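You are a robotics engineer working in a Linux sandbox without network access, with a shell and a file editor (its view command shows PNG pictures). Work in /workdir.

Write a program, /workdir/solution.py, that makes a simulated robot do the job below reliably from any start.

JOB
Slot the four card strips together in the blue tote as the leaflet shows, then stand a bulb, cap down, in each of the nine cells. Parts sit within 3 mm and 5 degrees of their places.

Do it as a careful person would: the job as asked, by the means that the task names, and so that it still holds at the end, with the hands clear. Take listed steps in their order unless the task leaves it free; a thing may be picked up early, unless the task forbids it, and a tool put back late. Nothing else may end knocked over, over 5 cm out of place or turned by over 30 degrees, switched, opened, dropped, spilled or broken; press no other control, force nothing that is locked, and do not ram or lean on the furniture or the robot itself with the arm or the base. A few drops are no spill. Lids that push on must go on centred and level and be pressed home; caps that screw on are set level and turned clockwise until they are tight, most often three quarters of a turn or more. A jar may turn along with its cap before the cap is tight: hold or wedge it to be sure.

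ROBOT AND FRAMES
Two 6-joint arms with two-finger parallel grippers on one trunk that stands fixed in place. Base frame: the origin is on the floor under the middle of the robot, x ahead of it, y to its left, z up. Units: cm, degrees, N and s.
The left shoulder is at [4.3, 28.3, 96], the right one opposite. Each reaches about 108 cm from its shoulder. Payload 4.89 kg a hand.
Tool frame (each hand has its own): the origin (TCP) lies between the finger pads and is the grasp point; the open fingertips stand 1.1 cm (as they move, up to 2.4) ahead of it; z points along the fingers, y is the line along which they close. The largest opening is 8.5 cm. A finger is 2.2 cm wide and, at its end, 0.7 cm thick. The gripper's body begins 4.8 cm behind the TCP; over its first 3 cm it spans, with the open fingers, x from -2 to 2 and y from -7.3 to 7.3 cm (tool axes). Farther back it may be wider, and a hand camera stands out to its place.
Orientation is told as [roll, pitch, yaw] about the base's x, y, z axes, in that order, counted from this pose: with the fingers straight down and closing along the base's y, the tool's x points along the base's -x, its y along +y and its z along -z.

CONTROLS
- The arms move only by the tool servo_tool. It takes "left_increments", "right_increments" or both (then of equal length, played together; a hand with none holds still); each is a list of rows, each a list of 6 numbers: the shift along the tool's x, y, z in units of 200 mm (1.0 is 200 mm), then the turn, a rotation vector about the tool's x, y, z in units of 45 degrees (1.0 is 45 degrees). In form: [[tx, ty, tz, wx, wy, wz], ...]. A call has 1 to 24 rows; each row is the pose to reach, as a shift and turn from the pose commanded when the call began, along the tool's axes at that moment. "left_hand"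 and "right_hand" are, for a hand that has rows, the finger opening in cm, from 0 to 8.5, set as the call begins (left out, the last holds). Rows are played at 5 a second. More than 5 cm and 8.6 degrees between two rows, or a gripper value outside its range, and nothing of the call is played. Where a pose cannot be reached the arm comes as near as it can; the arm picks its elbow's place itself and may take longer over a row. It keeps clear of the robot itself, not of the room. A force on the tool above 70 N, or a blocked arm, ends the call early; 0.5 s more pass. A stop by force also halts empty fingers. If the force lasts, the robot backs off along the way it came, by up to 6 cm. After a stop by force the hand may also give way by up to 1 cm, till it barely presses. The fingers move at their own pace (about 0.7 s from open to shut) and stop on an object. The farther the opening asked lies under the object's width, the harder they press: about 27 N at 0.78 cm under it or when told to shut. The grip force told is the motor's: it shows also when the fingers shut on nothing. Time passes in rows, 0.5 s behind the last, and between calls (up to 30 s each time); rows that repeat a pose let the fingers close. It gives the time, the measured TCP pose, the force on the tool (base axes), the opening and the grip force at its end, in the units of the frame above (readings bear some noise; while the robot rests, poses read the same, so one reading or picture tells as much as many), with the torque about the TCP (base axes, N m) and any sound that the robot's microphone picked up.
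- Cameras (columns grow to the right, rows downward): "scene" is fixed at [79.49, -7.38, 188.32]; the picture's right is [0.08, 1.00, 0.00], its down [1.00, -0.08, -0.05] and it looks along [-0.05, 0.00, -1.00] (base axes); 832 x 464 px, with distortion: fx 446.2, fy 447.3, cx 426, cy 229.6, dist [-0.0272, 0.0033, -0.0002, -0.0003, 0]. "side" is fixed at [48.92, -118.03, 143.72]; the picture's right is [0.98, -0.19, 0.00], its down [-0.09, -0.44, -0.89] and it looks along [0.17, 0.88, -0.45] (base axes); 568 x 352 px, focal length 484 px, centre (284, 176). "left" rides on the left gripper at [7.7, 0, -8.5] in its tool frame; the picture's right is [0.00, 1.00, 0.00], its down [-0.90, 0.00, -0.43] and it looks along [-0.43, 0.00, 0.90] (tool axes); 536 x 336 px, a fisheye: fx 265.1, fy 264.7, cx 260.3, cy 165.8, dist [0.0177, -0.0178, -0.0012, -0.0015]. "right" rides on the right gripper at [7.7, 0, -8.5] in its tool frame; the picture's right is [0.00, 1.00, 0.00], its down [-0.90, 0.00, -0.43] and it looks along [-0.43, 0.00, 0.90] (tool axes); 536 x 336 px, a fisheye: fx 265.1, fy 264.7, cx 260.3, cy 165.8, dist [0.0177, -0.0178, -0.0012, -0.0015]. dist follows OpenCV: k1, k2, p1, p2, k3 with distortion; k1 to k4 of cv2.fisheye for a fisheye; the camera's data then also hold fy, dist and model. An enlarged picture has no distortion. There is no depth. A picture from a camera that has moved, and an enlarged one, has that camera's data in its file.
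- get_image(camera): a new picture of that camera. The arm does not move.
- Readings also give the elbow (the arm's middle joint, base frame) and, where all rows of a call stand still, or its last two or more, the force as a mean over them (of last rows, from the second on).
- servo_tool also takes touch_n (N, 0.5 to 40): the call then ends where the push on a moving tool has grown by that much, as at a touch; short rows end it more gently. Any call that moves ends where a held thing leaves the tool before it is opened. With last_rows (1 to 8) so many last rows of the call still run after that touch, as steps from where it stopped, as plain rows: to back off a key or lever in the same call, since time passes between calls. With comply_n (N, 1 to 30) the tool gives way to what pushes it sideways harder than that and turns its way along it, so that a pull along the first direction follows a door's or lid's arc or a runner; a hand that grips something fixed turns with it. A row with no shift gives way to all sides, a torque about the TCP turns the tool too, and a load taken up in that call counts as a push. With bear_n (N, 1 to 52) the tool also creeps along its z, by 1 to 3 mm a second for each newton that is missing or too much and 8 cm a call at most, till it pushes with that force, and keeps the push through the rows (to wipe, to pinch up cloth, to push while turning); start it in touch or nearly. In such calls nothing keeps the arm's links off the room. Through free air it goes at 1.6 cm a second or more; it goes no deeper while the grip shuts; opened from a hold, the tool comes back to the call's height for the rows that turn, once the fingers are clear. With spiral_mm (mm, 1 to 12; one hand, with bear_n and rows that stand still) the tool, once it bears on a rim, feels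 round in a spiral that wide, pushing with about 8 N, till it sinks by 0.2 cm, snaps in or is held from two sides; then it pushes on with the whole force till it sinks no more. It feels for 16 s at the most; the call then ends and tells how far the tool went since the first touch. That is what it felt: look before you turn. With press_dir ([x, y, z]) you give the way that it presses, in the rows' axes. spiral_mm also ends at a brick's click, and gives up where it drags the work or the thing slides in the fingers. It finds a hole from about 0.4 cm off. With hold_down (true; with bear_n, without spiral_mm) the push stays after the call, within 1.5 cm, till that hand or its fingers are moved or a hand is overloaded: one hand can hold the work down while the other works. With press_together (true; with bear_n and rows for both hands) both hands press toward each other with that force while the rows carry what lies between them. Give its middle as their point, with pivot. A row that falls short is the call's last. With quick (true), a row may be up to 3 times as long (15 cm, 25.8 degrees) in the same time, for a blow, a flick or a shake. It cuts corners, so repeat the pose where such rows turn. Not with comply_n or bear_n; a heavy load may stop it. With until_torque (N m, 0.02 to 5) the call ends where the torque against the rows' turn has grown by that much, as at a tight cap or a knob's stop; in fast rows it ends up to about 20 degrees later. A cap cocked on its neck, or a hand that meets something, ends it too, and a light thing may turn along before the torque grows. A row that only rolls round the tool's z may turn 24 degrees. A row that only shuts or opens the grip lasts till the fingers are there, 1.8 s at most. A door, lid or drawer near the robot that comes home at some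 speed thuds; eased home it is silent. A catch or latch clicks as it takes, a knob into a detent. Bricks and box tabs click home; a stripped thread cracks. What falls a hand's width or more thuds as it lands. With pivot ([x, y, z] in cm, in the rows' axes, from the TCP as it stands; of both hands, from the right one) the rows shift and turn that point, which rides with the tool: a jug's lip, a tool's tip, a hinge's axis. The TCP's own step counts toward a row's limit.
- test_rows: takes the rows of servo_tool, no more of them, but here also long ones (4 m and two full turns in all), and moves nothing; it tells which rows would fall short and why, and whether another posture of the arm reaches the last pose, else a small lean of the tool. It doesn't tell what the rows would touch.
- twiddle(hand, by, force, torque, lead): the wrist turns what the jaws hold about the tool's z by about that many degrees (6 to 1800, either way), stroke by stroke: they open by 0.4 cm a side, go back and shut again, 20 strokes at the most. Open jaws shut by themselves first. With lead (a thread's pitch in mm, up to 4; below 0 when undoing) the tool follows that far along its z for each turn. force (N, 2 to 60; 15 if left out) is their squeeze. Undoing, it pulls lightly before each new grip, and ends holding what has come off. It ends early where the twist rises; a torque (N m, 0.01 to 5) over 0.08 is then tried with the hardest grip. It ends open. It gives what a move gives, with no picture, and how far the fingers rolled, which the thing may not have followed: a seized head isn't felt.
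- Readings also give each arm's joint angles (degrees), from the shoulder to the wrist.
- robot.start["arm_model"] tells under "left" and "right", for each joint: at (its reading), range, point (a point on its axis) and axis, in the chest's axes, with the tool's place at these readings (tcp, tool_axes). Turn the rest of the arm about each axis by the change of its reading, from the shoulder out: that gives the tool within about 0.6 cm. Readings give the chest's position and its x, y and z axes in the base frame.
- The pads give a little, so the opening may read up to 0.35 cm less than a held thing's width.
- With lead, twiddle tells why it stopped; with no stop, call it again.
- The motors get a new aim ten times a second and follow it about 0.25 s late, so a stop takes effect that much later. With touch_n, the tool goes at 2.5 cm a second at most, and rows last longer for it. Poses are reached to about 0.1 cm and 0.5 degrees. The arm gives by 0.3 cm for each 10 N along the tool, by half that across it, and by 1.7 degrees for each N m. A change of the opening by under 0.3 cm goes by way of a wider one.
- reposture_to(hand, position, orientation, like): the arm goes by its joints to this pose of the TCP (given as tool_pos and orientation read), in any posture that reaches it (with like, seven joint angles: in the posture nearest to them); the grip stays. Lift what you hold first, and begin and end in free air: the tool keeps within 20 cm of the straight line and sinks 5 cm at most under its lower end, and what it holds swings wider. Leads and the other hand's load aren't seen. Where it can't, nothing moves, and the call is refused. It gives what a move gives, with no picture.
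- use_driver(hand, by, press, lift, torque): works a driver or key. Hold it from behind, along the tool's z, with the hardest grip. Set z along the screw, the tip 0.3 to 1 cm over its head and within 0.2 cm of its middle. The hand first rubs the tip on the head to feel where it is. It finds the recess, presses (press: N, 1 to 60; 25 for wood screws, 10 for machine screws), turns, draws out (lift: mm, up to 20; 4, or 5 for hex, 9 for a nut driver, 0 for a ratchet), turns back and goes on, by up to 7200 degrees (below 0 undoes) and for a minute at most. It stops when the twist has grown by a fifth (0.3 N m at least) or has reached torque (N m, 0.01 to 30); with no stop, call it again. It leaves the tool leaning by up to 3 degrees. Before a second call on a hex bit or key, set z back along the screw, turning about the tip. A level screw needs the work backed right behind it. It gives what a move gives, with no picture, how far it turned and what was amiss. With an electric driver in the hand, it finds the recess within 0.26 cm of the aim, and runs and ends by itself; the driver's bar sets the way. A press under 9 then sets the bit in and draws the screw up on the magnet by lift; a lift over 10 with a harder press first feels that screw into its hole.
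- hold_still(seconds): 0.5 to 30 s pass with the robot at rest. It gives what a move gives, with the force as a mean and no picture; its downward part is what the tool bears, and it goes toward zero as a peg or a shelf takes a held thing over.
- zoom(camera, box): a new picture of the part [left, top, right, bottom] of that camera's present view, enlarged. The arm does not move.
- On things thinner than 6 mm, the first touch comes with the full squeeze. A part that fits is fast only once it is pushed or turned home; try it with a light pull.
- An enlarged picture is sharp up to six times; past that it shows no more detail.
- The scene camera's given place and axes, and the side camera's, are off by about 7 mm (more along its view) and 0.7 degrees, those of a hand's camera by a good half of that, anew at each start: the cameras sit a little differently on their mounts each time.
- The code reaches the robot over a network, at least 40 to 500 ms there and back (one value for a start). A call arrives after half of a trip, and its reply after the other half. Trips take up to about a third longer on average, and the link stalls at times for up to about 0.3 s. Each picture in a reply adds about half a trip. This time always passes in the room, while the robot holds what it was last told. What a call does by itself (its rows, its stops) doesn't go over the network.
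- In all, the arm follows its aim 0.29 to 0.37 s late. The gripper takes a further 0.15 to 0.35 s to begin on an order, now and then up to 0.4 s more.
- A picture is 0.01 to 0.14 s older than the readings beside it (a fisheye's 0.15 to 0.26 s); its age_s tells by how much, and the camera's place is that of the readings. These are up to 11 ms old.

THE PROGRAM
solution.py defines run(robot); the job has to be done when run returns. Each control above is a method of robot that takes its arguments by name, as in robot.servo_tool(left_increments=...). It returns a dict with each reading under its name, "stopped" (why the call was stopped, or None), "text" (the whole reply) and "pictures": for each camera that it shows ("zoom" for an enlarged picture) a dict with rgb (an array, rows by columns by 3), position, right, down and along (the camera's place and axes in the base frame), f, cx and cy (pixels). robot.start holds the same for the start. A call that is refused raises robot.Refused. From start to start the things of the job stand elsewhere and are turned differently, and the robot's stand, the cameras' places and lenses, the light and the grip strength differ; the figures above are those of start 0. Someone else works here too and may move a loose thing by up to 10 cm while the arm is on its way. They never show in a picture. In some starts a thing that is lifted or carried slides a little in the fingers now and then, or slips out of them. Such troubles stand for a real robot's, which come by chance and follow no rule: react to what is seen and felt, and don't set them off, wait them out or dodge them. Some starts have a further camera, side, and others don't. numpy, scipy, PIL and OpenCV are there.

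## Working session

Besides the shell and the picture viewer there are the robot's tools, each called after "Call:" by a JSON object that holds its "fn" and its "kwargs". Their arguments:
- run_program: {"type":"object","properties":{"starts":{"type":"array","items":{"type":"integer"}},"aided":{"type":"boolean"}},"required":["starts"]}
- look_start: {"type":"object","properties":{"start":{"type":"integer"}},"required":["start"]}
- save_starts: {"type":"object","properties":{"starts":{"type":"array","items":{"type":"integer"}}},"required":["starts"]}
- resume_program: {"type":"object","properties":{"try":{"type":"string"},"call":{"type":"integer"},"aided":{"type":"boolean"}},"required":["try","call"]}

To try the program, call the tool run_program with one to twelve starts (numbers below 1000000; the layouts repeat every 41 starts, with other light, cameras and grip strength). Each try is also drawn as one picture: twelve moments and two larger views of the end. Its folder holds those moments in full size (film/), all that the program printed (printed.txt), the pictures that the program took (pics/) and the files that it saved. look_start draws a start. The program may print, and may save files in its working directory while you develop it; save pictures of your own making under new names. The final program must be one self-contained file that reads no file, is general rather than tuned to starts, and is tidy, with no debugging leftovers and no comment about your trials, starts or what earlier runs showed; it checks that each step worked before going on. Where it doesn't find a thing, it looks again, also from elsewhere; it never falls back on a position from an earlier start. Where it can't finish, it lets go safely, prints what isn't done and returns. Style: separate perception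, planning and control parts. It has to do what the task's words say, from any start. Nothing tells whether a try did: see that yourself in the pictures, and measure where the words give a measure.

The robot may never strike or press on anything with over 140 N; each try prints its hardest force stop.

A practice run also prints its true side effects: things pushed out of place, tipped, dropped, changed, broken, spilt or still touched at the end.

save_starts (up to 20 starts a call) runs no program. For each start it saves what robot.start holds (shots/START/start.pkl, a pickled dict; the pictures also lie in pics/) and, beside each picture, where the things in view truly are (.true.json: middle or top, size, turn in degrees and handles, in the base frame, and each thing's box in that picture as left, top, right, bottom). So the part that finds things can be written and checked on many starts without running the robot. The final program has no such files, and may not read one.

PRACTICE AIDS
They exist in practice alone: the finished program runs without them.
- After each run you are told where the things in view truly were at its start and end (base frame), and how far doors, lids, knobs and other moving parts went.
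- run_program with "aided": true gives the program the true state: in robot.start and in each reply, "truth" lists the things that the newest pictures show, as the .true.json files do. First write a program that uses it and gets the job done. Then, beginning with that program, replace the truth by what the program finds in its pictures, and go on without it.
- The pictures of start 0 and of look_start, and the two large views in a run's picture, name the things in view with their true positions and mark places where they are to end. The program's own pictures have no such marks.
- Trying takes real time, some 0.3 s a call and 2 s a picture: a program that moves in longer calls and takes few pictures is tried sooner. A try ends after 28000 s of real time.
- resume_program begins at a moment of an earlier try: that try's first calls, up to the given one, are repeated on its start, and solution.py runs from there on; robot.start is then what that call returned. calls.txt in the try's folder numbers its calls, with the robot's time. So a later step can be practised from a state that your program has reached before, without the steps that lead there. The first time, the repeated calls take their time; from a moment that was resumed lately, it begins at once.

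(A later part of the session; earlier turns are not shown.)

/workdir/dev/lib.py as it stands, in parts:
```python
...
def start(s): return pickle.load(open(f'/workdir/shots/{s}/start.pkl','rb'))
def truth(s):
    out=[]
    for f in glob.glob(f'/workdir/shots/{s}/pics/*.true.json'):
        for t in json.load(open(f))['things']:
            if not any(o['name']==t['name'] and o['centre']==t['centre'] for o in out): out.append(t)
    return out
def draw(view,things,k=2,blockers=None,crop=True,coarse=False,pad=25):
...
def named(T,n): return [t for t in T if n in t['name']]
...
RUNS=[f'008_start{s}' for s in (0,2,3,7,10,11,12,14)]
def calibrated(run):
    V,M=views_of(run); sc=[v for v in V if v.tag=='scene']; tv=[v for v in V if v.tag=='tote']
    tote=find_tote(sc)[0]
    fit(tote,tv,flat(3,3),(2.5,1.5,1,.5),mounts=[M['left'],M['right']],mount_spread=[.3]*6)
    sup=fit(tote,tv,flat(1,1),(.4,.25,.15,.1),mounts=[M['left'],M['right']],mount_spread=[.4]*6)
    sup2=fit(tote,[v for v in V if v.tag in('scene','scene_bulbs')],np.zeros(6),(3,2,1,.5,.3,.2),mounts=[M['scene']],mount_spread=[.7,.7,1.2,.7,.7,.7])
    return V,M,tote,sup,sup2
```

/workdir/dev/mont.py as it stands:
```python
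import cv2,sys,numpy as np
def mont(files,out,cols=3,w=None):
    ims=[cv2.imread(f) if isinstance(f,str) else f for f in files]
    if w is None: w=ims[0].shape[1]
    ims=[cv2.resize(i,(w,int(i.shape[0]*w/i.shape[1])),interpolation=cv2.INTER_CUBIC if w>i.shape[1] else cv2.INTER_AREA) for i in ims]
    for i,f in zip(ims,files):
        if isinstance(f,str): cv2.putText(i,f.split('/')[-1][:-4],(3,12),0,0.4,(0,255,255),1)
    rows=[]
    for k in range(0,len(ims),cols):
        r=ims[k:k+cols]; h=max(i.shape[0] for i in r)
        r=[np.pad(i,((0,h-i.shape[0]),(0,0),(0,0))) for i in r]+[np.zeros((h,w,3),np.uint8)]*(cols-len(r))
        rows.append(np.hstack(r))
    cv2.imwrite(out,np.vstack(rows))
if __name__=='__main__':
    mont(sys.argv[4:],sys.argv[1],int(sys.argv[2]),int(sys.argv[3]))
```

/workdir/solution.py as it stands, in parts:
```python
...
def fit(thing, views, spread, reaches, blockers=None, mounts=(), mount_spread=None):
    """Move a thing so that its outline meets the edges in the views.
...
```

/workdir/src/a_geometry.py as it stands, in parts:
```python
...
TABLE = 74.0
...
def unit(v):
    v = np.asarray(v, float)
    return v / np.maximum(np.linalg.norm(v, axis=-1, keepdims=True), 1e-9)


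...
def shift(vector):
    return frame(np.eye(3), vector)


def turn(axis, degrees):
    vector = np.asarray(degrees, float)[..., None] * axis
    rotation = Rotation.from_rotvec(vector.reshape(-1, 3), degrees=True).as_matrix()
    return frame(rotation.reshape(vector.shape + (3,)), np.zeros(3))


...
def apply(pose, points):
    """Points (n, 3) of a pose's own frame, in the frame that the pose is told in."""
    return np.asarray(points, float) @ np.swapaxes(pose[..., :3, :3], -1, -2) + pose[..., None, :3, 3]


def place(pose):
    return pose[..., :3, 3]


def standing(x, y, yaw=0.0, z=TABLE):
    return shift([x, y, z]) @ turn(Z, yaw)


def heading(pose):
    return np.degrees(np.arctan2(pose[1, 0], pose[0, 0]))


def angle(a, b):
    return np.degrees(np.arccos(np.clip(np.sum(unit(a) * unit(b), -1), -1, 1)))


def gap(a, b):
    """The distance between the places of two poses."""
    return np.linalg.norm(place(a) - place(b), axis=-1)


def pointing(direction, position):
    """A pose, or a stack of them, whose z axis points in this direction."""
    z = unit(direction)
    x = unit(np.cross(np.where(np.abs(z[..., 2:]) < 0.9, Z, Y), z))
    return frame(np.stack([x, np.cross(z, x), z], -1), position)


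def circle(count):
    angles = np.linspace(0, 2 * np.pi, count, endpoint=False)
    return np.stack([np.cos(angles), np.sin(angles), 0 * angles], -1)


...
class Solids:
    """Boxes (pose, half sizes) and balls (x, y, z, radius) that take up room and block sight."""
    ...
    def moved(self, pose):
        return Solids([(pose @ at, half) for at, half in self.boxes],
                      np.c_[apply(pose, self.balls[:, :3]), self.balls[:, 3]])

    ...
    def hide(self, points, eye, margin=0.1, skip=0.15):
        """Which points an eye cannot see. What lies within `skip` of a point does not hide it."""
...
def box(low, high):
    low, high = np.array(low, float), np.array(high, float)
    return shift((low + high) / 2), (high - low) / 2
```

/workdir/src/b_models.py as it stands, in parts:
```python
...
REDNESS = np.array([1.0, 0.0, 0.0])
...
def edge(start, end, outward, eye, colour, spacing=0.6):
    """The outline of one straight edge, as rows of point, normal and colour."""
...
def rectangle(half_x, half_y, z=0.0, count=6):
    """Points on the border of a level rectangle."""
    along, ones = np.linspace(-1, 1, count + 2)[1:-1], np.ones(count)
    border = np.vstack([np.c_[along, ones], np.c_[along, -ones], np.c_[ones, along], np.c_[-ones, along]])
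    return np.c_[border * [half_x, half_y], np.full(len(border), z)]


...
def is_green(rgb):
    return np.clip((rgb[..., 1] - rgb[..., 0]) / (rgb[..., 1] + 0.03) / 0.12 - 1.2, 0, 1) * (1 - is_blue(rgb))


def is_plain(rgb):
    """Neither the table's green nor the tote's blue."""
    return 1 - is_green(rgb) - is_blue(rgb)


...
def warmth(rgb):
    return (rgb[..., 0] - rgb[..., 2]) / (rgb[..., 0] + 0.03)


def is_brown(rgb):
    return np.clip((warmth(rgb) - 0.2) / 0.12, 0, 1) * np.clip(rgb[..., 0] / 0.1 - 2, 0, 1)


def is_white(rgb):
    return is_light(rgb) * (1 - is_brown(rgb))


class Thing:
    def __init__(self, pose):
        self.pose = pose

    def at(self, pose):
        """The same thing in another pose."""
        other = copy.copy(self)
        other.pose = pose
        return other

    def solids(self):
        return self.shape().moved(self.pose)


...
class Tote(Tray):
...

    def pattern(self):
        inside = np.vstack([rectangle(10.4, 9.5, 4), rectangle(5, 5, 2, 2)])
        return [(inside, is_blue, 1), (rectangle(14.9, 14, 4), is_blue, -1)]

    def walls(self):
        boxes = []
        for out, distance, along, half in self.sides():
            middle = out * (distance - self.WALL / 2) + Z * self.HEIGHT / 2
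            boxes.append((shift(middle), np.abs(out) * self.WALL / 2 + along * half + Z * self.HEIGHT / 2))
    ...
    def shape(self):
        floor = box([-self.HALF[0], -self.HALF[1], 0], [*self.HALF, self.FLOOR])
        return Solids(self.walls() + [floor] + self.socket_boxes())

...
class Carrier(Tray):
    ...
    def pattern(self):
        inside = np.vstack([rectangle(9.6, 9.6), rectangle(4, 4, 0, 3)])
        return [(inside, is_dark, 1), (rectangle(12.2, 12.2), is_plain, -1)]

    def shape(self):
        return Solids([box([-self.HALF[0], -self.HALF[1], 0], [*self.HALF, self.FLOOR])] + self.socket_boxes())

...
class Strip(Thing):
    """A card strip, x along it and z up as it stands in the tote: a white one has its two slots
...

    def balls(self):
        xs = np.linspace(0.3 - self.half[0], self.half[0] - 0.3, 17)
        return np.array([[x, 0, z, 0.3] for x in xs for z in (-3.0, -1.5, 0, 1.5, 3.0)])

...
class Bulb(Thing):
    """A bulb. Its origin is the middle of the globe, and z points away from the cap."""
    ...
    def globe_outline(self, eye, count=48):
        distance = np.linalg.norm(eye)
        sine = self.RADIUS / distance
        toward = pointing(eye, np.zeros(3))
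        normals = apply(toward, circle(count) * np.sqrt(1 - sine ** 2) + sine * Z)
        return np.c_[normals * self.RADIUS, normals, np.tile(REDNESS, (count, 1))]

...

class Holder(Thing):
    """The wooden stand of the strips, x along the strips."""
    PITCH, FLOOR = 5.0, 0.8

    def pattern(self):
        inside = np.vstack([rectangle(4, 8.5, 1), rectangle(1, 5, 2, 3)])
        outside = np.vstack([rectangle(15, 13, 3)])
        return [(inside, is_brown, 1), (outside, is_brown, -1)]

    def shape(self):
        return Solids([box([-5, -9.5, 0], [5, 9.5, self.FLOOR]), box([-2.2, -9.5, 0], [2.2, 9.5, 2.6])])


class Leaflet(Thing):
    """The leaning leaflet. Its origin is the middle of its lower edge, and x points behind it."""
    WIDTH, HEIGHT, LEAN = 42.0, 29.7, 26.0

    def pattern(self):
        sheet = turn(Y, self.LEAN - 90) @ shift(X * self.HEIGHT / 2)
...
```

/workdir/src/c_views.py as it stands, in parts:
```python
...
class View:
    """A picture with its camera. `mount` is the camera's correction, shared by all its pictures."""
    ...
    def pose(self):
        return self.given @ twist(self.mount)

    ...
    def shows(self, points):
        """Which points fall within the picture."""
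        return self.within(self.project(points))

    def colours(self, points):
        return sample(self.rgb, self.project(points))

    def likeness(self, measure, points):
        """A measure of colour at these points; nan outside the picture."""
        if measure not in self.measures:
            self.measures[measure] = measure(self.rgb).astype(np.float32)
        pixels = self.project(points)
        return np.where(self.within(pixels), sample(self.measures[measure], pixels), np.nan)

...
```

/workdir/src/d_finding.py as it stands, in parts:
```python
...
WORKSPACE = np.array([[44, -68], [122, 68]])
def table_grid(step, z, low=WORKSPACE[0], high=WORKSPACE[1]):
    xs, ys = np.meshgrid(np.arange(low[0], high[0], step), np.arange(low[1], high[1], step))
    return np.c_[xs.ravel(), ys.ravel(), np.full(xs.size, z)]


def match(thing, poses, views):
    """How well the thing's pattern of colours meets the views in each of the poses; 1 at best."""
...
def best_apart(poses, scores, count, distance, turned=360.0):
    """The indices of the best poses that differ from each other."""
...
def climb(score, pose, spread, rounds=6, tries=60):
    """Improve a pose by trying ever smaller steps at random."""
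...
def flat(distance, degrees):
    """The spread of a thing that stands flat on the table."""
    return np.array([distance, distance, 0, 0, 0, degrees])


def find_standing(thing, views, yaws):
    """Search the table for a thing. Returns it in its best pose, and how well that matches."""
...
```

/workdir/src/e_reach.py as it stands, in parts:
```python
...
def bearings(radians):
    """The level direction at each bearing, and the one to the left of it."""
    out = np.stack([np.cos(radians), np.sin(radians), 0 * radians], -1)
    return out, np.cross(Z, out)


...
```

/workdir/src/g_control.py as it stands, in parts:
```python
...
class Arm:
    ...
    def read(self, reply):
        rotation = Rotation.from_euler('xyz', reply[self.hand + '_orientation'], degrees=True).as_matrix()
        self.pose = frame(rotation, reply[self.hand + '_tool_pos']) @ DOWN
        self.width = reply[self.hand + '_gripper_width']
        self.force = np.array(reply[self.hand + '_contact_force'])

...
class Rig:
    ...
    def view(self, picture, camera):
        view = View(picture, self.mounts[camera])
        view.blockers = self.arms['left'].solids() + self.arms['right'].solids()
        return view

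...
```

```bash
cd /workdir && python3 - <<'EOF'
p='/workdir/src/b_models.py'; s=open(p).read()
s=s.replace('''    def balls(self):
        xs = np.linspace(0.3''','''    def pattern(self):
        measure, upright = is_white if self.colour == 'white' else is_brown, turn(X, 90)
        x, z = self.half[0], self.half[2]
        inside = np.vstack([rectangle(x - 0.6, z - 0.6, count=4), rectangle(x - 5, 0.9, count=2)])
        return [(apply(upright, inside), measure, 1), (apply(upright, rectangle(x + 0.8, z + 0.8, count=4)), measure, -1)]

    def balls(self):
        xs = np.linspace(0.3''')
s=s.replace('''        return Solids([box([-5, -9.5, 0], [5, 9.5, self.FLOOR]), box([-2.2, -9.5, 0], [2.2, 9.5, 2.6])])
''','''        return Solids([box([-5, -9.5, 0], [5, 9.5, self.FLOOR]), box([-2.2, -9.5, 0], [2.2, 9.5, 2.6])])

    def outline(self, eye, coarse):
        sides = [(s * out, distance, along * half) for s in (-1, 1)
                 for out, distance, along, half in ((X, 5, Y, 9.3), (Y, 9.5, X, 4.8))]
        return np.vstack([edge(out * distance - half + Z * self.FLOOR, out * distance + half + Z * self.FLOOR,
                               out + Z * (eye @ out < distance), eye, REDNESS) for out, distance, half in sides])
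''')
open(p,'w').write(s)
EOF
cat >> src/d_finding.py <<'EOF'
def search_strips(colour, views, centres, turns, spread, count):
    """The likeliest poses of a strip among the given places and turns, best first."""
    strip = Strip(colour, None)
    measure = strip.pattern()[0][1]
    probes = centres[:, None] + np.vstack([np.zeros(3), np.eye(3), -np.eye(3)]) * 1.2
    promise = np.mean([np.nan_to_num(view.likeness(measure, probes), nan=0.3).mean(1) for view in views], axis=0)
    centres = centres[np.argsort(-promise)[:80000 // len(turns)]]
    poses = (shift(centres)[:, None] @ turns).reshape(-1, 4, 4)
    scores = np.concatenate([match(strip, part, views) for part in np.array_split(poses, 10)])
    found = [climb(lambda tried: match(strip, tried, views), poses[k], spread, 8)
             for k in best_apart(poses, scores, count, 2.5, 20.0)]
    return [(strip.at(pose), score) for pose, score in sorted(found, key=lambda one: -one[1])]


EOF
cat > dev/t_strips.py <<'EOF'
exec(open('/workdir/dev/lib.py').read())
ims=[]
for run in RUNS:
    V,M,tote,_,_=calibrated(run); T=V[0].truth; t0=time.time()
    hv=[v for v in V if v.tag in('holder','scene_holder')]
    ho,sc=find_standing(Holder(None),[V[0]],range(-90,90,15))
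    c=place(ho.pose)[:2]; centres=table_grid(.7,TABLE+.8+3.3,c-12,c+12); turns=turn(Z,heading(ho.pose)+np.arange(-24,25,4))
    S=[]
    for col in ('white','brown'):
        f=search_strips(col,hv,centres,turns,flat(.5,2),5); print(np.array([x[1] for x in f]),end=' ')
        keep=[]
        for s,_ in f:
            if all(gap(s.pose,o.pose)>3 for o in keep): keep.append(s)
        S+=keep[:2]
    print(round(time.time()-t0,1))
    off=place(tote.pose)[:2]-named(T,'tote')[0]['centre'][:2]
    def e(s):
        t=min(named(T,s.colour),key=lambda t:np.linalg.norm(t['centre']-place(s.pose))); P=standing(*(t['centre'][:2]+off),t['yaw'],78.1)
        return np.r_[(place(s.pose)-place(P))@P[:3,:3],(heading(s.pose)-t['yaw']+90)%180-90]
    for s in S:
        e0=e(s); bl=sum((o.solids() for o in S if o is not s),ho.solids())
        sup=fit(s,hv,[1,1,.2,1,.3,3],(.8,.5,.3,.2,.12),bl); print('   ',s.colour,e0[[0,1,3]],e(s),round(sup,2))
    ims.append(draw(hv[1],S,2))
mont(ims[:6],'/workdir/view/m.png',3,536)
EOF
python3 dev/t_strips.py
```

```text
[0.55 0.43 0.32 0.32 0.29] [0.77 0.7  0.44 0.41 0.37] 2.5
    white [0.28 0.17 1.47] [-0.08  0.    0.06  0.45] 0.78
    white [0.07 0.23 0.33] [-0.12  0.01  0.09  0.38] 0.77
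    brown [-0.44 -0.02  0.49] [ 0.01 -0.01  0.06  0.28] 0.74
    brown [0.18 0.08 0.36] [-0.18 -0.08  0.06  0.37] 0.73
[0.52 0.46 0.36 0.32 0.25] [0.81 0.62 0.42 0.41 0.41] 2.5
    white [ 0.29  0.1  -0.19] [ 0.03 -0.05  0.13 -0.18] 0.76
    white [-0.33 -0.07 -0.37] [-0.09 -0.12  0.05 -0.15] 0.78
    brown [ 0.05 -0.11 -0.39] [ 0.03 -0.09  0.09 -0.13] 0.77
    brown [-0.06  0.02 -0.27] [-0.   -0.1   0.17 -0.19] 0.82
[0.55 0.51 0.29 0.27 0.23] [0.77 0.61 0.43 0.42 0.41] 2.6
    white [ 0.47  0.06 -0.22] [-0.01 -0.01  0.01 -0.13] 0.84
    white [-0.17  0.27 -1.34] [-0.03  0.08  0.03 -0.18] 0.85
    brown [-0.25  0.14 -0.59] [ 0.03  0.01  0.01 -0.2 ] 0.82
    brown [ 0.2  -0.13 -0.29] [-0.03 -0.04  0.02 -0.17] 0.82
[0.59 0.42 0.32 0.31 0.27] [0.74 0.71 0.41 0.4  0.37] 2.6
    white [ 0.21  0.24 -0.04] [-0.01  0.01  0.09  0.47] 0.79
    white [0.45 0.16 0.27] [0.02 0.02 0.04 0.58] 0.84
    brown [-0.19 -0.06  0.22] [-0.03  0.02  0.08  0.43] 0.68
    brown [ 0.08  0.11 -0.4 ] [ 0.05 -0.01  0.05  0.49] 0.75
[0.47 0.34 0.28 0.26 0.23] [0.83 0.79 0.49 0.46 0.42] 2.3
    white [0.11 0.04 0.8 ] [-0.02 -0.05 -0.04  0.42] 0.78
    white [-0.61  0.27 -3.19] [-0.11  0.08 -0.02  0.36] 0.9
    brown [0.09 0.05 1.21] [-0.04  0.01 -0.05  0.39] 0.74
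    brown [-0.01  0.03  0.42] [ 0.02  0.02 -0.02  0.38] 0.67
[0.54 0.53 0.32 0.31 0.26] [0.76 0.67 0.45 0.41 0.41] 2.2
    white [ 0.13  0.28 -0.51] [-0.08  0.11  0.1  -0.17] 0.87
    white [-0.06  0.24 -0.76] [ 0.02  0.07  0.07 -0.1 ] 0.82
    brown [-0.28  0.05 -0.59] [-0.03  0.06  0.07 -0.12] 0.75
    brown [-0.46 -0.09 -0.23] [-0.04  0.01  0.12 -0.07] 0.8
[0.6  0.5  0.37 0.34 0.32] [0.76 0.73 0.46 0.45 0.42] 2.6
    white [0.34 0.19 0.13] [ 0.09 -0.06 -0.03  0.34] 0.67
    white [-0.25  0.01  0.28] [ 0.06  0.01 -0.06  0.28] 0.76
    brown [ 0.   -0.04  0.52] [ 0.2  -0.01 -0.06  0.27] 0.65
    brown [-0.02 -0.17  0.66] [-0.12 -0.11  0.03  0.4 ] 0.69
[0.48 0.48 0.37 0.36 0.28] [0.73 0.7  0.47 0.44 0.42] 2.5
    white [ 0.45  0.14 -0.73] [-0.   -0.04  0.   -0.12] 0.76
    white [-0.26  0.22 -2.05] [-0.02 -0.08 -0.03 -0.1 ] 0.73
    brown [-0.47  0.05  0.01] [-0.04 -0.05 -0.04 -0.17] 0.75
    brown [-0.14 -0.04 -0.17] [ 0.06 -0.09  0.02 -0.07] 0.84
```

```bash
cd /workdir && cat > /tmp/x.py <<'EOF'
exec(open('/workdir/dev/lib.py').read())
for run in RUNS:
    V,M,tote,_,_=calibrated(run); T=V[0].truth
    off=place(tote.pose)[:2]-named(T,'tote')[0]['centre'][:2]
    S=[Strip(c,standing(*(t['centre'][:2]+off),t['yaw'],78.1)) for c in('white','brown') for t in named(T,c)]
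    for v in [v for v in V if v.tag in('holder','scene_holder')][:2]:
        o=[]
        for col in('white','brown'):
            C=[]
            for s in S:
                if s.colour!=col or abs(unit(place(v.pose)-place(s.pose))@s.pose[:3,1])<.15: continue
                p=apply(s.pose,[[x,0,z] for x in(-10,-8,-6,-2,0,2,6,8,10) for z in(2,1,0,-1)]); p=p[~(sum((x.solids() for x in S if x is not s),v.blockers)).hide(p,place(v.pose),.3)&v.shows(p)]
                C+=list(v.colours(p))
            C=np.array(C)
            if len(C): o+=[np.percentile(C[:,0],[10,90]),np.percentile(warmth(C),[10,90]),np.percentile((C[:,1]-C[:,0])/(C[:,1]+.03),[90])]
        print(run[4:],v.cam[0],*o)
EOF
python3 /tmp/x.py
```

```text
start0 s [0.36 0.49] [0.14 0.28] [0.02] [0.35 0.45] [0.39 0.5 ] [-0.09]
start0 l [0.4  0.53] [0.17 0.28] [-0.02] [0.36 0.48] [0.46 0.5 ] [-0.21]
start2 s [0.35 0.49] [0.08 0.25] [0.04] [0.34 0.45] [0.35 0.46] [-0.07]
start2 l [0.38 0.52] [0.04 0.19] [0.05] [0.34 0.46] [0.36 0.42] [-0.09]
start3 s [0.37 0.53] [0.21 0.33] [-0.04] [0.35 0.47] [0.43 0.52] [-0.16]
start3 l [0.42 0.56] [0.24 0.34] [-0.07] [0.41 0.53] [0.5  0.53] [-0.27]
start7 s [0.43 0.59] [0.23 0.38] [-0.07]
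start7 l [0.41 0.58] [0.19 0.31] [-0.04] [0.4  0.51] [0.42 0.5 ] [-0.18]
start10 s [0.33 0.48] [0.15 0.3 ] [-0.01] [0.32 0.43] [0.39 0.5 ] [-0.14]
start10 l [0.34 0.5 ] [0.16 0.3 ] [-0.02] [0.34 0.45] [0.38 0.5 ] [-0.14]
start11 s [0.42 0.57] [0.26 0.38] [-0.08] [0.36 0.52] [0.51 0.56] [-0.27]
start11 l [0.39 0.55] [0.23 0.39] [-0.06] [0.36 0.54] [0.47 0.53] [-0.23]
start12 s [0.4  0.61] [0.21 0.38] [-0.06] [0.4  0.69] [0.45 0.55] [-0.21]
start12 l [0.39 0.54] [0.17 0.33] [-0.02] [0.42 0.59] [0.4  0.51] [-0.15]
start14 s [0.36 0.5 ] [0.09 0.25] [0.] [0.33 0.45] [0.34 0.45] [-0.1]
start14 l [0.38 0.54] [0.16 0.27] [-0.05] [0.37 0.48] [0.41 0.47] [-0.19]
```

```bash
cd /workdir && cat > /tmp/x.py <<'EOF'
exec(open('/workdir/dev/lib.py').read())
R=[]
for s in range(60):
    st=start(s); T=truth(s)
    for c in ('scene','side'):
        p=st['pictures'][c]; v=View(p,np.zeros(6)); raw=p['rgb']/255.
        m=is_green(v.rgb)>.9; g=np.median(raw[m],0)
        px=raw[(is_plain(v.rgb)>.9)&(v.rgb[...,1]>.75)&(raw.max(-1)<.97)]
        if len(px)<300: continue
        w=np.median(px,0); R.append([g[2]/g[1],g[0]/g[1],w[0]/w[1],w[2]/w[1],g[1],c=='side'])
R=np.array(R); print(R.min(0),R.max(0),R.std(0)); print(np.corrcoef(R.T))
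for k in (2,3):
    A=np.c_[np.ones(len(R)),np.log(R[:,0]/np.median(R[:,0]))]; x=np.linalg.lstsq(A,np.log(R[:,k]),rcond=None)[0]; print(x,np.std(np.log(R[:,k])-A@x),np.median(R[:,0]))
EOF
python3 /tmp/x.py
```

```text
[0.67 0.17 0.97 0.89 0.52 0.  ] [0.82 0.41 1.1  1.   0.76 1.  ] [0.02 0.05 0.03 0.02 0.06 0.5 ]
[[ 1.    0.17 -0.66  0.66 -0.03 -0.31]
 [ 0.17  1.    0.06 -0.18 -0.21 -0.46]
 [-0.66  0.06  1.   -0.62 -0.11  0.22]
 [ 0.66 -0.18 -0.62  1.    0.1  -0.22]
 [-0.03 -0.21 -0.11  0.1   1.    0.01]
 [-0.31 -0.46  0.22 -0.22  0.01  1.  ]]
[ 0.02 -0.51] 0.018426273989016726 0.7533428418612944
[-0.06  0.5 ] 0.01819637637128842 0.7533428418612944
```

```bash
cd /workdir && python3 - <<'EOF'
p='/workdir/src/b_models.py'; s=open(p).read()
old=s[s.index("def is_brown(rgb):"):s.index("class Thing:")]
s=s.replace(old,'''def is_brown(rgb):
    return np.clip((warmth(rgb) - 0.27) / 0.13, 0, 1) * np.clip(rgb[..., 0] / 0.1 - 2, 0, 1)


def is_white(rgb):
    return is_plain(rgb) * np.clip((rgb[..., 0] - 0.3) / 0.12, 0, 1) * np.clip((0.42 - warmth(rgb)) / 0.13, 0, 1)


def paleness(rgb):
    return rgb.min(-1)


''')
s=s.replace('''class Holder(Thing):''','''class Globe(Bulb):
    """A bulb whose cap is yet to be found."""

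    def outline(self, eye, coarse):
        return self.globe_outline(eye)


class Holder(Thing):''')
open(p,'w').write(s)
EOF
cat >> src/d_finding.py <<'EOF'
def roundness(view, centres):
    """How well a pale ball of a globe's size stands out at each centre, from 0 to 1; nan if unseen."""
    facing = pointing(centres - place(view.pose), centres)
    core, inner, outer = (view.likeness(paleness, apply(facing, circle(16) * Bulb.RADIUS * share))
                          for share in (0.4, 0.78, 1.22))
    inner = np.minimum(core, inner)
    contrast = np.clip((inner - outer) / (inner + 0.05) / 0.35, 0, 1) * np.clip(inner / 0.1 - 2.2, 0, 1)
    return np.where(view.blockers.hide(centres, place(view.pose), 1.0), np.nan, contrast.mean(1))


def search_globes(views, low, high, blockers, step=0.45):
    """Centres of globes between two corners of the table, best first, with their scores."""
    heights = TABLE + np.array([2.45, 3.2, 4.2, 5.3, 6.37, 6.97])
    centres = np.vstack([table_grid(step, z, low, high) for z in heights])
    pale = np.array([view.likeness(paleness, centres) for view in views])
    centres = centres[np.sum(pale > 0.28, axis=0) >= np.maximum(0.6 * np.sum(~np.isnan(pale), axis=0), 1)]
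    centres = centres[blockers.distance(centres, 2.0) > 1.2] if len(centres) else centres
    if not len(centres):
        return []
    scores = np.array([np.where(blockers.hide(centres, place(view.pose), 0), np.nan, roundness(view, centres))
                       for view in views])
    totals = (np.nansum(scores, axis=0) + 0.15) / (np.sum(~np.isnan(scores), axis=0) + 0.5)
    found = []
    while totals.max() > 0.4:
        best = np.argmax(totals)
        found.append((centres[best], totals[best]))
        totals[np.linalg.norm(centres - centres[best], axis=1) < 4.2] = 0
        for view, row in zip(views, scores):
            eye = place(view.pose)
            if row[best] > 0.4:
                same = np.linalg.norm(np.cross(centres - eye, unit(centres[best] - eye)), axis=1) < 1.5
                totals[same] -= np.nan_to_num(row[same]) / (np.sum(~np.isnan(scores[:, same]), axis=0) + 0.5)
    return found


def find_axis(centre, views, blockers):
    """The direction from a bulb's cap to its globe, told by where the stem shows beside the globe."""
    leans, azimuths = np.meshgrid(np.radians(np.arange(10, 111, 10)), np.radians(np.arange(0, 360, 7.5)))
    axes = np.vstack([Z, bearings(azimuths.ravel())[0] * np.sin(leans.reshape(-1, 1)) + np.cos(leans.reshape(-1, 1)) * Z])
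    axes = axes[centre[2] - 6 * axes[:, 2] - 1.0 * np.hypot(axes[:, 0], axes[:, 1]) > TABLE - 0.6]
    depths, across = (grid.ravel() for grid in np.meshgrid(np.arange(1.5, 6.1, 0.75), (-0.9, 0, 0.9)))
    scores = np.zeros(len(axes))
    for view in views:
        eye = place(view.pose)
        sight = unit(centre - eye)
        normal = np.cross(axes, sight)
        points = centre - depths[:, None] * axes[:, None] + across[:, None] * unit(normal)[:, None]
        hidden = (view.blockers + blockers).hide(points.reshape(-1, 3), eye, 0).reshape(points.shape[:-1])
        beside = np.linalg.norm(np.cross(unit(points - eye), centre - eye), axis=-1) > Bulb.RADIUS + 0.25
        votes = np.nan_to_num(view.likeness(is_white, points) - 0.4) * beside * ~hidden
        scores += votes.sum(1) * np.linalg.norm(normal, axis=1)
    return axes[np.argmax(scores)], scores.max()


EOF
cat > dev/t_bulbs.py <<'EOF'
exec(open('/workdir/dev/lib.py').read())
ims=[]
for run in RUNS:
    V,M,tote,_,_=calibrated(run); T=V[0].truth; t0=time.time()
    bv=[v for v in V if v.tag in('scene','bulbs')]
    le=find_standing(Leaflet(None),[V[0]],range(-60,61,10))[0]
    ca=find_standing(Carrier(None),[V[0]],range(-45,45,10))[0]; sup=fit(ca,bv,flat(1,5),(1.5,1,.5,.3,.2))
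    off=place(tote.pose)[:2]-named(T,'tote')[0]['centre'][:2]
    f=search_globes(bv,*WORKSPACE,le.solids()); print(run,np.array([x[1] for x in f]),round(time.time()-t0,1),'carrier',round(sup,2),place(ca.pose)[:2]-off-named(T,'carrier')[0]['centre'][:2],round(heading(ca.pose),1))
    B=[Globe(shift(c)) for c,_ in f]; sups=[]
    for b in B: sups.append(fit(b,bv,[1,1,1,0,0,0],(.8,.4,.2),sum((Solids(balls=o.balls()[:1]).moved(o.pose) for o in B if o is not b),tote.solids())))
    print('   sup',np.array(sups)); out=[]
    for b in B:
        ax,sc=find_axis(place(b.pose),bv,sum((Solids(balls=o.balls()[:1]).moved(o.pose) for o in B if o is not b),tote.solids()))
        mid=place(b.pose)-1.97*ax; t=min(named(T,'pearl'),key=lambda t:np.linalg.norm(t['centre']-mid))
        out.append(Bulb(pointing(ax,place(b.pose))))
        e=mid-t['centre']-np.r_[off,0]
        if np.abs(e).max()>.25 or t['tilt']>2 or angle(ax,Z)>1: print('    ',t['centre'],t['tilt'],round(angle(ax,Z)),e,round(sc,1),round(place(b.pose)[2],2))
    ims.append(draw(bv[1],out,2))
mont(ims[:6],'/workdir/view/m.png',3,536)
EOF
python3 dev/t_bulbs.py
```

```text
Traceback (most recent call last):
  File "/workdir/dev/t_bulbs.py", line 9, in <module>
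    f=search_globes(bv,*WORKSPACE,le.solids()); print(run,np.array([x[1] for x in f]),round(time.time()-t0,1),'carrier',round(sup,2),place(ca.pose)[:2]-off-named(T,'carrier')[0]['centre'][:2],round(heading(ca.pose),1))
                                                                                                                                                            ~~~~~~~~~~~~~~~~~~^^^
IndexError: list index out of range
```

```bash
cd /workdir && sed -i "s/T=V\[0\].truth; t0/T=V[0].truth+[t for v in V[1:] for t in v.truth if 'carrier' in t['name']]; t0/" dev/t_bulbs.py && python3 dev/t_bulbs.py
```

```text
008_start0 [0.9  0.9  0.9  0.9  0.9  0.9  0.9  0.89 0.77 0.57 0.5  0.5  0.48 0.47 0.46 0.45 0.44 0.44 0.43 0.41] 16.3 carrier 0.78 [0.04 0.01] 0.1
   sup [0.91 0.94 0.92 0.92 0.94 0.88 0.94 0.92 0.89 0.46 0.33 0.51 0.32 0.22 0.41 0.4  0.41 0.34 0.38 0.18]
     [69.5, -17.5, 79.0] 0 80 [ 1.74 -0.93  1.51] 3.7 80.85
     [77.4, -33.5, 79.0] 0 60 [1.18 1.32 0.91] 5.1 80.9
     [91.9, -15.3, 78.4] 0 10 [ 0.26 -0.21  0.05] 0.6 80.39
     [60.6, -15.8, 78.4] 0 100 [-1.95  0.04  2.17] 6.4 80.23
     [61.0, -0.6, 78.4] 0 100 [-1.91  0.21  2.06] 3.1 80.11
     [91.9, -15.3, 78.4] 0 90 [11.89 16.74 -1.79] 19.5 76.61
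     [61.0, -0.6, 78.4] 0 110 [15.7  33.23  0.21] 13.5 77.94
     [91.9, -15.3, 78.4] 0 110 [18.11  1.7  -1.28] 11.2 76.45
     [91.9, -15.3, 78.4] 0 70 [ 9.85 21.91 -1.57] 20.6 77.5
     [94.8, -35.6, 78.4] 0 110 [ 28.77 -17.02   0.2 ] 15.9 77.92
     [61.0, -0.6, 78.4] 0 110 [ 3.52 36.57  1.06] 12.5 78.79
     [91.9, -15.3, 78.4] 0 20 [-8.8   6.73  0.36] 0.0 80.61
     [69.5, -17.5, 79.0] 0 0 [ 5.54  9.64 -0.65] 0.0 80.32
     [91.9, -15.3, 78.4] 0 10 [-9.13 14.27  0.8 ] 0.1 81.14
     [61.0, -0.6, 78.4] 0 80 [21.49 35.95  0.86] 11.0 79.6
     [61.0, -0.6, 78.4] 0 20 [14.14  0.57 -0.06] 0.0 80.19
008_start2 [0.9  0.9  0.9  0.9  0.89 0.89 0.88 0.85 0.8  0.49 0.48 0.46 0.44 0.43 0.42 0.42 0.41 0.41 0.41 0.41 0.4 ] 14.4 carrier 0.84 [ 0.   -0.05] 0.3
   sup [0.87 0.85 0.82 0.85 0.91 0.93 0.75 0.78 0.89 0.39 0.4  0.48 0.38 0.18 0.31 0.27 0.38 0.29 0.39 0.35 0.34]
     [83.6, -44.1, 78.4] 0 10 [ 0.45 -0.11 -0.  ] 1.2 80.34
     [82.5, -25.5, 79.0] 0 100 [-1.17  1.54  2.21] 3.5 80.87
     [85.9, -15.7, 79.0] 0 10 [ 0.14 -0.27 -0.  ] 2.1 80.94
     [65.6, -31.0, 78.4] 0 10 [-0.2  -0.46 -0.03] 1.1 80.31
     [98.4, -19.2, 78.4] 0 10 [ 0.04 -0.31 -0.09] 2.2 80.25
     [67.3, -20.2, 76.0] 79 80 [ 0.03 -0.07  0.05] 8.4 76.39
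     [98.4, -19.2, 78.4] 0 110 [ 6.18 31.63  1.14] 15.1 78.86
     [85.9, -15.7, 79.0] 0 100 [ 4.69 57.79  0.11] 8.2 78.77
     [85.9, -15.7, 79.0] 0 100 [-7.75 51.82 -0.13] 11.5 78.53
     [98.4, -19.2, 78.4] 0 100 [ 2.92 17.23  0.25] 14.2 78.31
     [67.3, -20.2, 76.0] 79 40 [-1.21 -0.06  3.56] 8.9 81.07
     [98.4, -19.2, 78.4] 0 110 [ 8.03 14.46 -0.52] 19.9 77.21
     [85.9, -15.7, 79.0] 0 100 [ 2.   48.63  0.27] 11.7 78.93
     [85.9, -15.7, 79.0] 0 80 [-5.11 48.62  1.09] 12.8 80.43
     [85.9, -15.7, 79.0] 0 70 [-1.22 24.51 -3.1 ] -5.1 76.57
     [85.9, -15.7, 79.0] 0 90 [-14.92  58.57  -2.61] 5.3 76.39
     [82.5, -25.5, 79.0] 0 70 [ 2.94 -2.98 -3.27] 8.4 76.4
     [98.4, -19.2, 78.4] 0 110 [ 9.05 42.83  1.42] 17.9 79.15
008_start3 [0.9  0.9  0.9  0.9  0.89 0.89 0.86 0.83 0.78 0.51 0.51 0.51 0.48 0.48 0.47 0.46 0.46 0.45 0.44 0.44 0.44 0.43 0.43 0.42 0.41 0.41 0.41] 16.2 carrier 0.89 [ 0.06 -0.05] 0.1
   sup [0.85 0.86 0.93 0.92 0.97 0.89 0.81 0.82 0.8  0.35 0.37 0.51 0.3  0.31 0.33 0.4  0.35 0.35 0.45 0.29 0.35 0.36 0.35 0.31 0.4  0.31 0.23]
     [66.7, -31.4, 78.4] 0 10 [-0.27 -0.19 -0.06] 0.2 80.28
     [99.7, -35.3, 78.4] 0 10 [ 0.26  0.34 -0.05] 0.9 80.29
     [86.6, -25.9, 79.0] 0 40 [-0.37  1.15  0.4 ] 4.4 80.91
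     [78.2, -24.8, 79.0] 0 50 [-0.09  1.44  0.59] 1.9 80.86
     [67.1, -17.3, 78.4] 0 10 [-0.2  -0.29 -0.05] 1.6 80.29
     [90.8, -14.7, 78.4] 0 10 [ 0.3  -0.29 -0.06] 2.3 80.28
     [72.2, -46.3, 76.0] 79 80 [0.1  0.04 0.06] 12.8 76.41
     [95.0, 0.9, 78.4] 0 110 [1.86 0.59 2.53] 4.3 80.25
     [95.0, 0.9, 78.4] 0 110 [-17.7   25.96   0.09] 13.8 77.82
     [95.0, 0.9, 78.4] 0 110 [11.04 -1.25  3.69] 20.6 81.41
     [95.0, 0.9, 78.4] 0 90 [ 13.58 -11.15  -1.78] 18.7 76.62
     [95.0, 0.9, 78.4] 0 90 [11.39 -7.42 -1.07] 22.6 77.33
     [93.0, -47.2, 78.4] 0 70 [ 2.44 -1.19 -2.51] -2.4 76.56
     [99.7, -35.3, 78.4] 0 80 [ 2.96 -0.79 -2.42] -6.8 76.32
     [95.0, 0.9, 78.4] 0 80 [-11.32  26.64   1.48] 12.8 80.22
     [67.1, -17.3, 78.4] 0 20 [2.11 7.48 0.31] 0.3 80.56
     [67.1, -17.3, 78.4] 0 0 [9.37 8.58 0.06] 0.0 80.43
     [95.0, 0.9, 78.4] 0 110 [ 3.56  1.18 -1.04] 1.4 76.69
     [99.7, -35.3, 78.4] 0 110 [21.69 11.66  1.34] 19.4 79.06
     [67.1, -17.3, 78.4] 0 100 [-4.07  8.22  2.05] 3.8 80.11
     [95.0, 0.9, 78.4] 0 70 [-15.87   5.54  -2.36] -0.6 76.71
     [95.0, 0.9, 78.4] 0 70 [-13.47  -1.59  -2.57] -2.4 76.5
     [67.1, -17.3, 78.4] 0 60 [ 1.97 21.36 -1.61] 0.0 77.77
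     [95.0, 0.9, 78.4] 0 110 [ 9.82 10.12 -1.33] 17.4 76.39
     [99.7, -35.3, 78.4] 0 100 [11.82 11.42  1.2 ] 12.7 79.25
     [95.0, 0.9, 78.4] 0 110 [-18.91   4.18  -1.79] 0.2 75.93
008_start7 [0.9  0.9  0.89 0.89 0.88 0.88 0.86 0.85 0.84 0.52 0.49 0.48 0.48 0.47 0.45 0.45 0.45 0.44 0.43 0.43 0.43 0.43 0.42 0.41 0.41 0.41] 16.9 carrier 0.78 [ 0.03 -0.03] 0.1
   sup [0.88 0.88 0.77 0.88 0.95 0.93 0.84 0.71 0.89 0.41 0.47 0.33 0.53 0.45 0.71 0.35 0.31 0.44 0.25 0.43 0.3  0.33 0.38 0.24 0.23 0.23]
     [79.8, -37.8, 78.4] 0 10 [-0.09 -0.34 -0.01] 1.7 80.33
     [77.5, -28.5, 79.0] 0 110 [ 0.26 -1.88  2.59] 3.0 80.92
     [93.3, -20.7, 78.4] 0 10 [ 0.23 -0.34 -0.04] 0.8 80.3
     [77.5, -12.5, 79.0] 0 110 [ 0.7  -1.7   2.61] 4.6 80.93
     [60.7, -10.3, 78.4] 0 110 [-1.86 -0.26  2.55] 8.9 80.27
     [86.4, -4.4, 76.0] 79 80 [-0.08 -0.3   0.3 ] 10.1 76.64
     [62.6, -18.1, 78.4] 0 110 [-1.91  0.26  2.58] 3.5 80.31
     [86.4, -4.4, 76.0] 79 100 [13.23 12.91  2.15] 13.1 77.81
     [86.4, -4.4, 76.0] 79 80 [-7.06 49.53 -0.18] 8.7 76.16
     [86.4, -4.4, 76.0] 79 50 [-1.05  8.89  0.76] -0.4 78.03
     [86.4, -4.4, 76.0] 79 80 [-19.74  59.13  -0.62] 0.6 75.72
     [86.4, -4.4, 76.0] 79 80 [-11.67  41.77   4.27] 12.3 80.61
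     [86.4, -4.4, 76.0] 79 100 [-21.26  64.18   5.15] 8.9 80.8
     [86.4, -4.4, 76.0] 79 50 [-3.22 14.42  1.24] -1.3 78.5
     [86.4, -4.4, 76.0] 79 110 [13.98  8.86  5.23] 15.2 80.56
     [86.4, -4.4, 76.0] 79 50 [-0.53 52.12  1.16] 11.3 78.42
     [86.4, -4.4, 76.0] 79 20 [-10.53  11.78   1.69] -2.1 79.54
     [86.4, -4.4, 76.0] 79 80 [-15.71  40.7    4.6 ] 11.7 80.94
     [86.4, -4.4, 76.0] 79 100 [12.42 -1.93  3.88] 15.9 79.54
     [86.4, -4.4, 76.0] 79 110 [12.35 24.25  4.22] 18.0 79.55
     [86.4, -4.4, 76.0] 79 110 [-10.54  37.01   5.15] 8.3 80.48
     [86.4, -4.4, 76.0] 79 50 [-0.87  2.31  4.65] 14.6 81.91
     [86.4, -4.4, 76.0] 79 100 [-19.82  58.91   0.08] 4.0 75.74
     [86.4, -4.4, 76.0] 79 90 [-14.58  59.87  -0.67] 1.4 75.33
008_start10 [0.9  0.9  0.9  0.9  0.9  0.86 0.85 0.83 0.81 0.57 0.54 0.5  0.44 0.43 0.43 0.43 0.42 0.41 0.41 0.4  0.4  0.4 ] 16.8 carrier 0.89 [0.01 0.05] 0.1
   sup [0.84 0.82 0.83 0.93 0.91 0.83 0.8  0.93 0.78 0.47 0.38 0.46 0.46 0.2  0.19 0.34 0.29 0.39 0.32 0.25 0.3  0.33]
     [82.7, -45.5, 78.4] 0 10 [-0.04 -0.39 -0.04] -0.3 80.3
     [69.6, -43.5, 78.4] 0 10 [-0.26 -0.26 -0.04] 0.2 80.3
     [78.8, -25.5, 79.0] 0 10 [-0.2  -0.3   0.07] 1.4 81.01
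     [65.0, -28.4, 78.4] 0 110 [-1.    1.64  2.58] 3.1 80.3
     [74.6, -13.5, 76.3] 85 100 [-0.08 -0.28  0.46] 8.4 76.42
     [98.8, -20.0, 76.0] 78 90 [-0.17 -0.1   0.53] 11.6 76.53
     [98.8, -20.0, 76.0] 78 110 [ 4.29 25.07  3.31] 11.5 78.63
     [98.8, -20.0, 76.0] 78 110 [ 3.47 36.58  4.11] 17.5 79.44
     [74.6, -13.5, 76.3] 85 100 [10.24 52.77  3.88] 14.1 79.84
     [74.6, -13.5, 76.3] 85 100 [ 8.54 44.38  3.11] 16.8 79.07
     [98.8, -20.0, 76.0] 78 110 [ 0.68 31.6   5.39] 14.8 80.71
     [69.6, -43.5, 78.4] 0 110 [-0.42 -0.75 -1.6 ] -4.0 76.13
     [98.8, -20.0, 76.0] 78 110 [ 5.75 10.26  2.76] 17.2 78.09
     [74.6, -13.5, 76.3] 85 50 [ 0.35 -0.65  1.65] 8.7 79.22
     [74.6, -13.5, 76.3] 85 0 [11.49  8.79  2.62] 0.0 80.89
     [74.6, -13.5, 76.3] 85 0 [ 0.53 12.93  1.9 ] 0.0 80.17
     [74.6, -13.5, 76.3] 85 80 [10.91 18.21 -0.63] -2.6 76.01
     [74.6, -13.5, 76.3] 85 50 [ 9.   10.05  1.01] 0.0 78.58
     [74.6, -13.5, 76.3] 85 90 [ 9.85 11.65 -0.36] -0.6 75.94
008_start11 [0.9  0.89 0.89 0.89 0.89 0.89 0.86 0.86 0.84 0.5  0.48 0.47 0.46 0.45 0.44 0.44 0.44 0.43 0.43 0.42 0.42 0.42 0.41 0.4  0.4  0.4 ] 11.2 carrier 0.85 [-0.07  0.07] -0.2
   sup [0.83 0.84 0.87 0.93 0.9  0.96 0.88 0.83 0.72 0.35 0.39 0.41 0.46 0.45 0.4  0.3  0.18 0.33 0.37 0.29 0.31 0.43 0.17 0.41 0.38 0.23]
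     [77.5, -22.5, 79.0] 0 80 [ 1.34 -1.27  1.58] 8.0 80.92
     [87.7, -33.1, 79.0] 0 110 [-1.68  0.93  2.59] 4.1 80.91
     [59.4, -29.9, 78.4] 0 110 [-1.8   0.89  2.63] 5.1 80.35
     [70.5, -45.3, 78.4] 0 10 [-0.5   0.12 -0.06] 1.2 80.29
     [60.3, -20.5, 78.4] 0 110 [-1.82  0.12  2.69] 3.7 80.42
     [60.8, -45.2, 78.4] 0 110 [-1.37  1.59  2.58] 2.8 80.3
     [88.1, -15.5, 76.0] 79 70 [ 0.11 -0.12  0.  ] 11.3 76.68
     [88.1, -15.5, 76.0] 79 110 [13.96 18.57  3.13] 15.7 78.46
     [88.1, -15.5, 76.0] 79 10 [-6.54 14.05  3.25] -0.9 81.19
     [88.1, -15.5, 76.0] 79 110 [14.39  7.06  2.16] 16.7 77.49
     [88.1, -15.5, 76.0] 79 110 [-18.78  43.43   2.77] 8.4 78.1
     [103.3, -32.0, 78.4] 0 110 [-2.02 10.06 -0.42] 20.7 77.3
     [88.1, -15.5, 76.0] 79 50 [-8.26 53.67  1.4 ] 7.6 78.67
     [103.3, -32.0, 78.4] 0 80 [ 3.08 -1.47 -2.9 ] -0.3 75.84
     [70.5, -45.3, 78.4] 0 70 [-0.87 -3.06 -2.67] -5.3 76.41
     [103.3, -32.0, 78.4] 0 110 [ 1.75  9.12 -1.51] 12.7 76.22
     [88.1, -15.5, 76.0] 79 40 [-15.8   49.48   2.86] 6.5 80.37
     [77.5, -22.5, 79.0] 0 80 [-5.11 18.11 -3.64] -4.2 75.71
     [88.1, -15.5, 76.0] 79 90 [-18.58  40.21   4.4 ] 7.5 80.4
     [88.1, -15.5, 76.0] 79 90 [-8.15 43.25  4.6 ] 7.6 80.6
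     [84.1, -46.1, 78.4] 0 110 [ 0.24  0.13 -0.91] -2.7 76.81
     [88.1, -15.5, 76.0] 79 100 [-27.13  78.03   1.13] 7.9 76.79
     [103.3, -32.0, 78.4] 0 90 [18.76 -4.52  2.74] 17.5 81.14
     [88.1, -15.5, 76.0] 79 80 [-5.93 12.54 -0.59] -2.3 75.75
008_start12 [0.9  0.9  0.9  0.9  0.89 0.86 0.86 0.86 0.86 0.62 0.62 0.52 0.52 0.51 0.44 0.44 0.42 0.41 0.41 0.41 0.4  0.4 ] 15.2 carrier 0.72 [ 0.02 -0.01] 0.2
   sup [0.94 0.96 0.95 0.94 0.93 0.84 0.94 0.94 0.9  0.23 0.35 0.4  0.5  0.42 0.4  0.29 0.29 0.31 0.4  0.32 0.27 0.35]
     [76.6, -25.6, 79.0] 0 90 [1.93 0.27 1.87] 12.4 80.87
     [69.5, -38.5, 79.0] 0 60 [1.22 1.16 0.94] 7.1 80.93
     [85.5, -30.5, 79.0] 0 110 [-1.57  0.97  2.55] 6.3 80.87
     [60.7, -19.0, 78.4] 0 110 [-1.9   0.19  2.53] 2.6 80.26
     [61.6, -6.5, 78.4] 0 10 [-0.3   0.05 -0.79] 1.4 79.55
     [60.8, -38.5, 78.4] 0 90 [-1.82 -0.84  1.97] 2.8 80.37
     [101.5, -40.0, 78.4] 0 110 [ 0.22 -0.35 -1.82] -5.0 75.9
     [85.5, -30.5, 79.0] 0 110 [16.43 23.   -0.8 ] 20.2 77.53
     [101.5, -40.0, 78.4] 0 110 [-0.44 17.51 -1.33] 22.4 76.4
     [85.5, -30.5, 79.0] 0 110 [17.4  34.5  -1.27] 17.8 77.05
     [61.6, -6.5, 78.4] 0 110 [12.36 37.42  0.35] 14.2 78.07
     [61.6, -6.5, 78.4] 0 110 [24.44 42.24  0.93] 12.2 78.66
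     [68.8, -47.1, 78.4] 0 110 [-0.04 -0.48 -1.24] -3.2 76.48
     [61.6, -6.5, 78.4] 0 90 [ 6.   39.71  0.92] 11.1 79.32
     [76.6, -25.6, 79.0] 0 40 [ 3.93 16.01 -1.58] -1.3 78.93
     [101.5, -40.0, 78.4] 0 100 [ 22.06 -17.91   0.57] 17.7 78.62
     [61.6, -6.5, 78.4] 0 110 [20.77 33.78  0.15] 14.5 77.87
     [76.6, -25.6, 79.0] 0 70 [ 9.32 22.21 -2.63] -4.2 77.04
     [85.5, -30.5, 79.0] 0 110 [16.73 29.11  1.39] 21.8 79.71
008_start14 [0.9  0.9  0.9  0.9  0.89 0.89 0.84 0.82 0.77 0.57 0.56 0.56 0.5  0.49 0.49 0.48 0.47 0.47 0.46 0.46 0.46 0.46 0.45 0.44 0.44 0.43 0.43 0.43 0.43 0.42 0.42 0.42 0.42
 0.41 0.4  0.4  0.4 ] 14.2 carrier 0.9 [ 0.02 -0.09] 0.1
   sup [0.88 0.92 0.92 0.85 0.94 0.86 0.89 0.81 0.39 0.33 0.42 0.53 0.32 0.55 0.33 0.4  0.34 0.48 0.36 0.26 0.35 0.26 0.19 0.5  0.31 0.2  0.48 0.33 0.43 0.21 0.4  0.5  0.42
 0.46 0.57 0.29 0.38]
     [75.3, -39.6, 78.4] 0 10 [ 0.42 -0.36 -0.15] 0.9 80.19
     [51.9, -33.1, 78.4] 0 10 [-0.22 -0.41 -0.12] 0.5 80.22
     [71.1, -29.2, 79.0] 0 10 [ 0.41 -0.23 -0.13] 0.4 80.81
     [86.0, -31.7, 78.4] 0 10 [ 0.31  0.26 -0.14] 0.7 80.2
     [71.3, -17.4, 79.0] 0 10 [ 0.27 -0.34 -0.14] 1.6 80.8
     [50.8, -19.3, 78.4] 0 100 [-1.87 -0.64  2.17] 2.4 80.23
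     [84.6, -10.5, 78.4] 0 110 [-0.34  1.86  2.42] 4.9 80.15
     [83.9, -20.5, 76.0] 78 80 [-0.05 -0.07 -0.  ] 10.3 76.34
     [50.4, -11.1, 78.4] 0 110 [-1.11 -0.77 -1.55] -3.3 76.17
     [84.6, -10.5, 78.4] 0 110 [ 3.54 32.29 -0.06] 12.1 77.67
     [84.6, -10.5, 78.4] 0 110 [ 1.08 25.22  0.35] 14.2 78.08
     [50.4, -11.1, 78.4] 0 110 [11.33 51.33 -1.39] 8.2 76.34
     [86.0, -31.7, 78.4] 0 80 [26.74 -2.89  2.2 ] 25.4 80.95
     [84.6, -10.5, 78.4] 0 50 [-14.24  57.54  -0.98] 10.2 78.69
     [86.0, -31.7, 78.4] 0 80 [ 2.34 -1.71 -2.43] -6.4 76.31
     [50.4, -11.1, 78.4] 0 110 [10.05 48.58 -0.97] 9.1 76.76
     [86.0, -31.7, 78.4] 0 80 [28.1   4.97  1.33] 24.5 80.07
     [86.0, -31.7, 78.4] 0 100 [ 26.97 -10.49   1.28] 16.6 79.34
     [86.0, -31.7, 78.4] 0 80 [31.65  4.97  1.28] 15.3 80.02
     [84.6, -10.5, 78.4] 0 30 [-16.67  17.34   0.51] -0.4 80.61
     [86.0, -31.7, 78.4] 0 110 [28.2  -0.07  1.15] 20.9 78.87
     [84.6, -10.5, 78.4] 0 110 [-1.38 18.74  3.14] 11.1 80.86
     [50.4, -11.1, 78.4] 0 20 [10.26 16.02  0.79] -0.6 81.04
     [50.4, -11.1, 78.4] 0 90 [ 8.57 51.44  0.94] 10.5 79.34
     [50.4, -11.1, 78.4] 0 100 [12.88 57.49  1.49] 10.3 79.54
     [84.6, -10.5, 78.4] 0 90 [30.95  6.95 -1.22] 16.8 77.18
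     [86.0, -31.7, 78.4] 0 100 [28.8  -1.2   0.39] 19.1 78.44
     [84.6, -10.5, 78.4] 0 110 [1.93 7.92 0.62] 15.1 78.35
     [84.6, -10.5, 78.4] 0 110 [ 2.38 35.57  4.31] 17.8 82.03
     [50.4, -11.1, 78.4] 0 20 [ 4.05 22.88 -0.85] 0.0 79.4
     [86.0, -31.7, 78.4] 0 110 [33.37 -7.2  -1.13] 5.3 76.59
     [86.0, -31.7, 78.4] 0 110 [30.92  0.4  -1.33] 10.1 76.39
     [84.6, -10.5, 78.4] 0 100 [-17.02  48.06   0.34] 12.4 78.39
     [86.0, -31.7, 78.4] 0 110 [27.4   4.92 -1.86] 4.0 75.87
     [50.4, -11.1, 78.4] 0 30 [-0.12 -0.77  1.02] 3.6 81.13
     [84.6, -10.5, 78.4] 0 110 [ 0.2  18.85 -0.57] 7.1 77.16
     [86.0, -31.7, 78.4] 0 30 [ 33.94 -17.83  -0.16] 9.0 79.95
```

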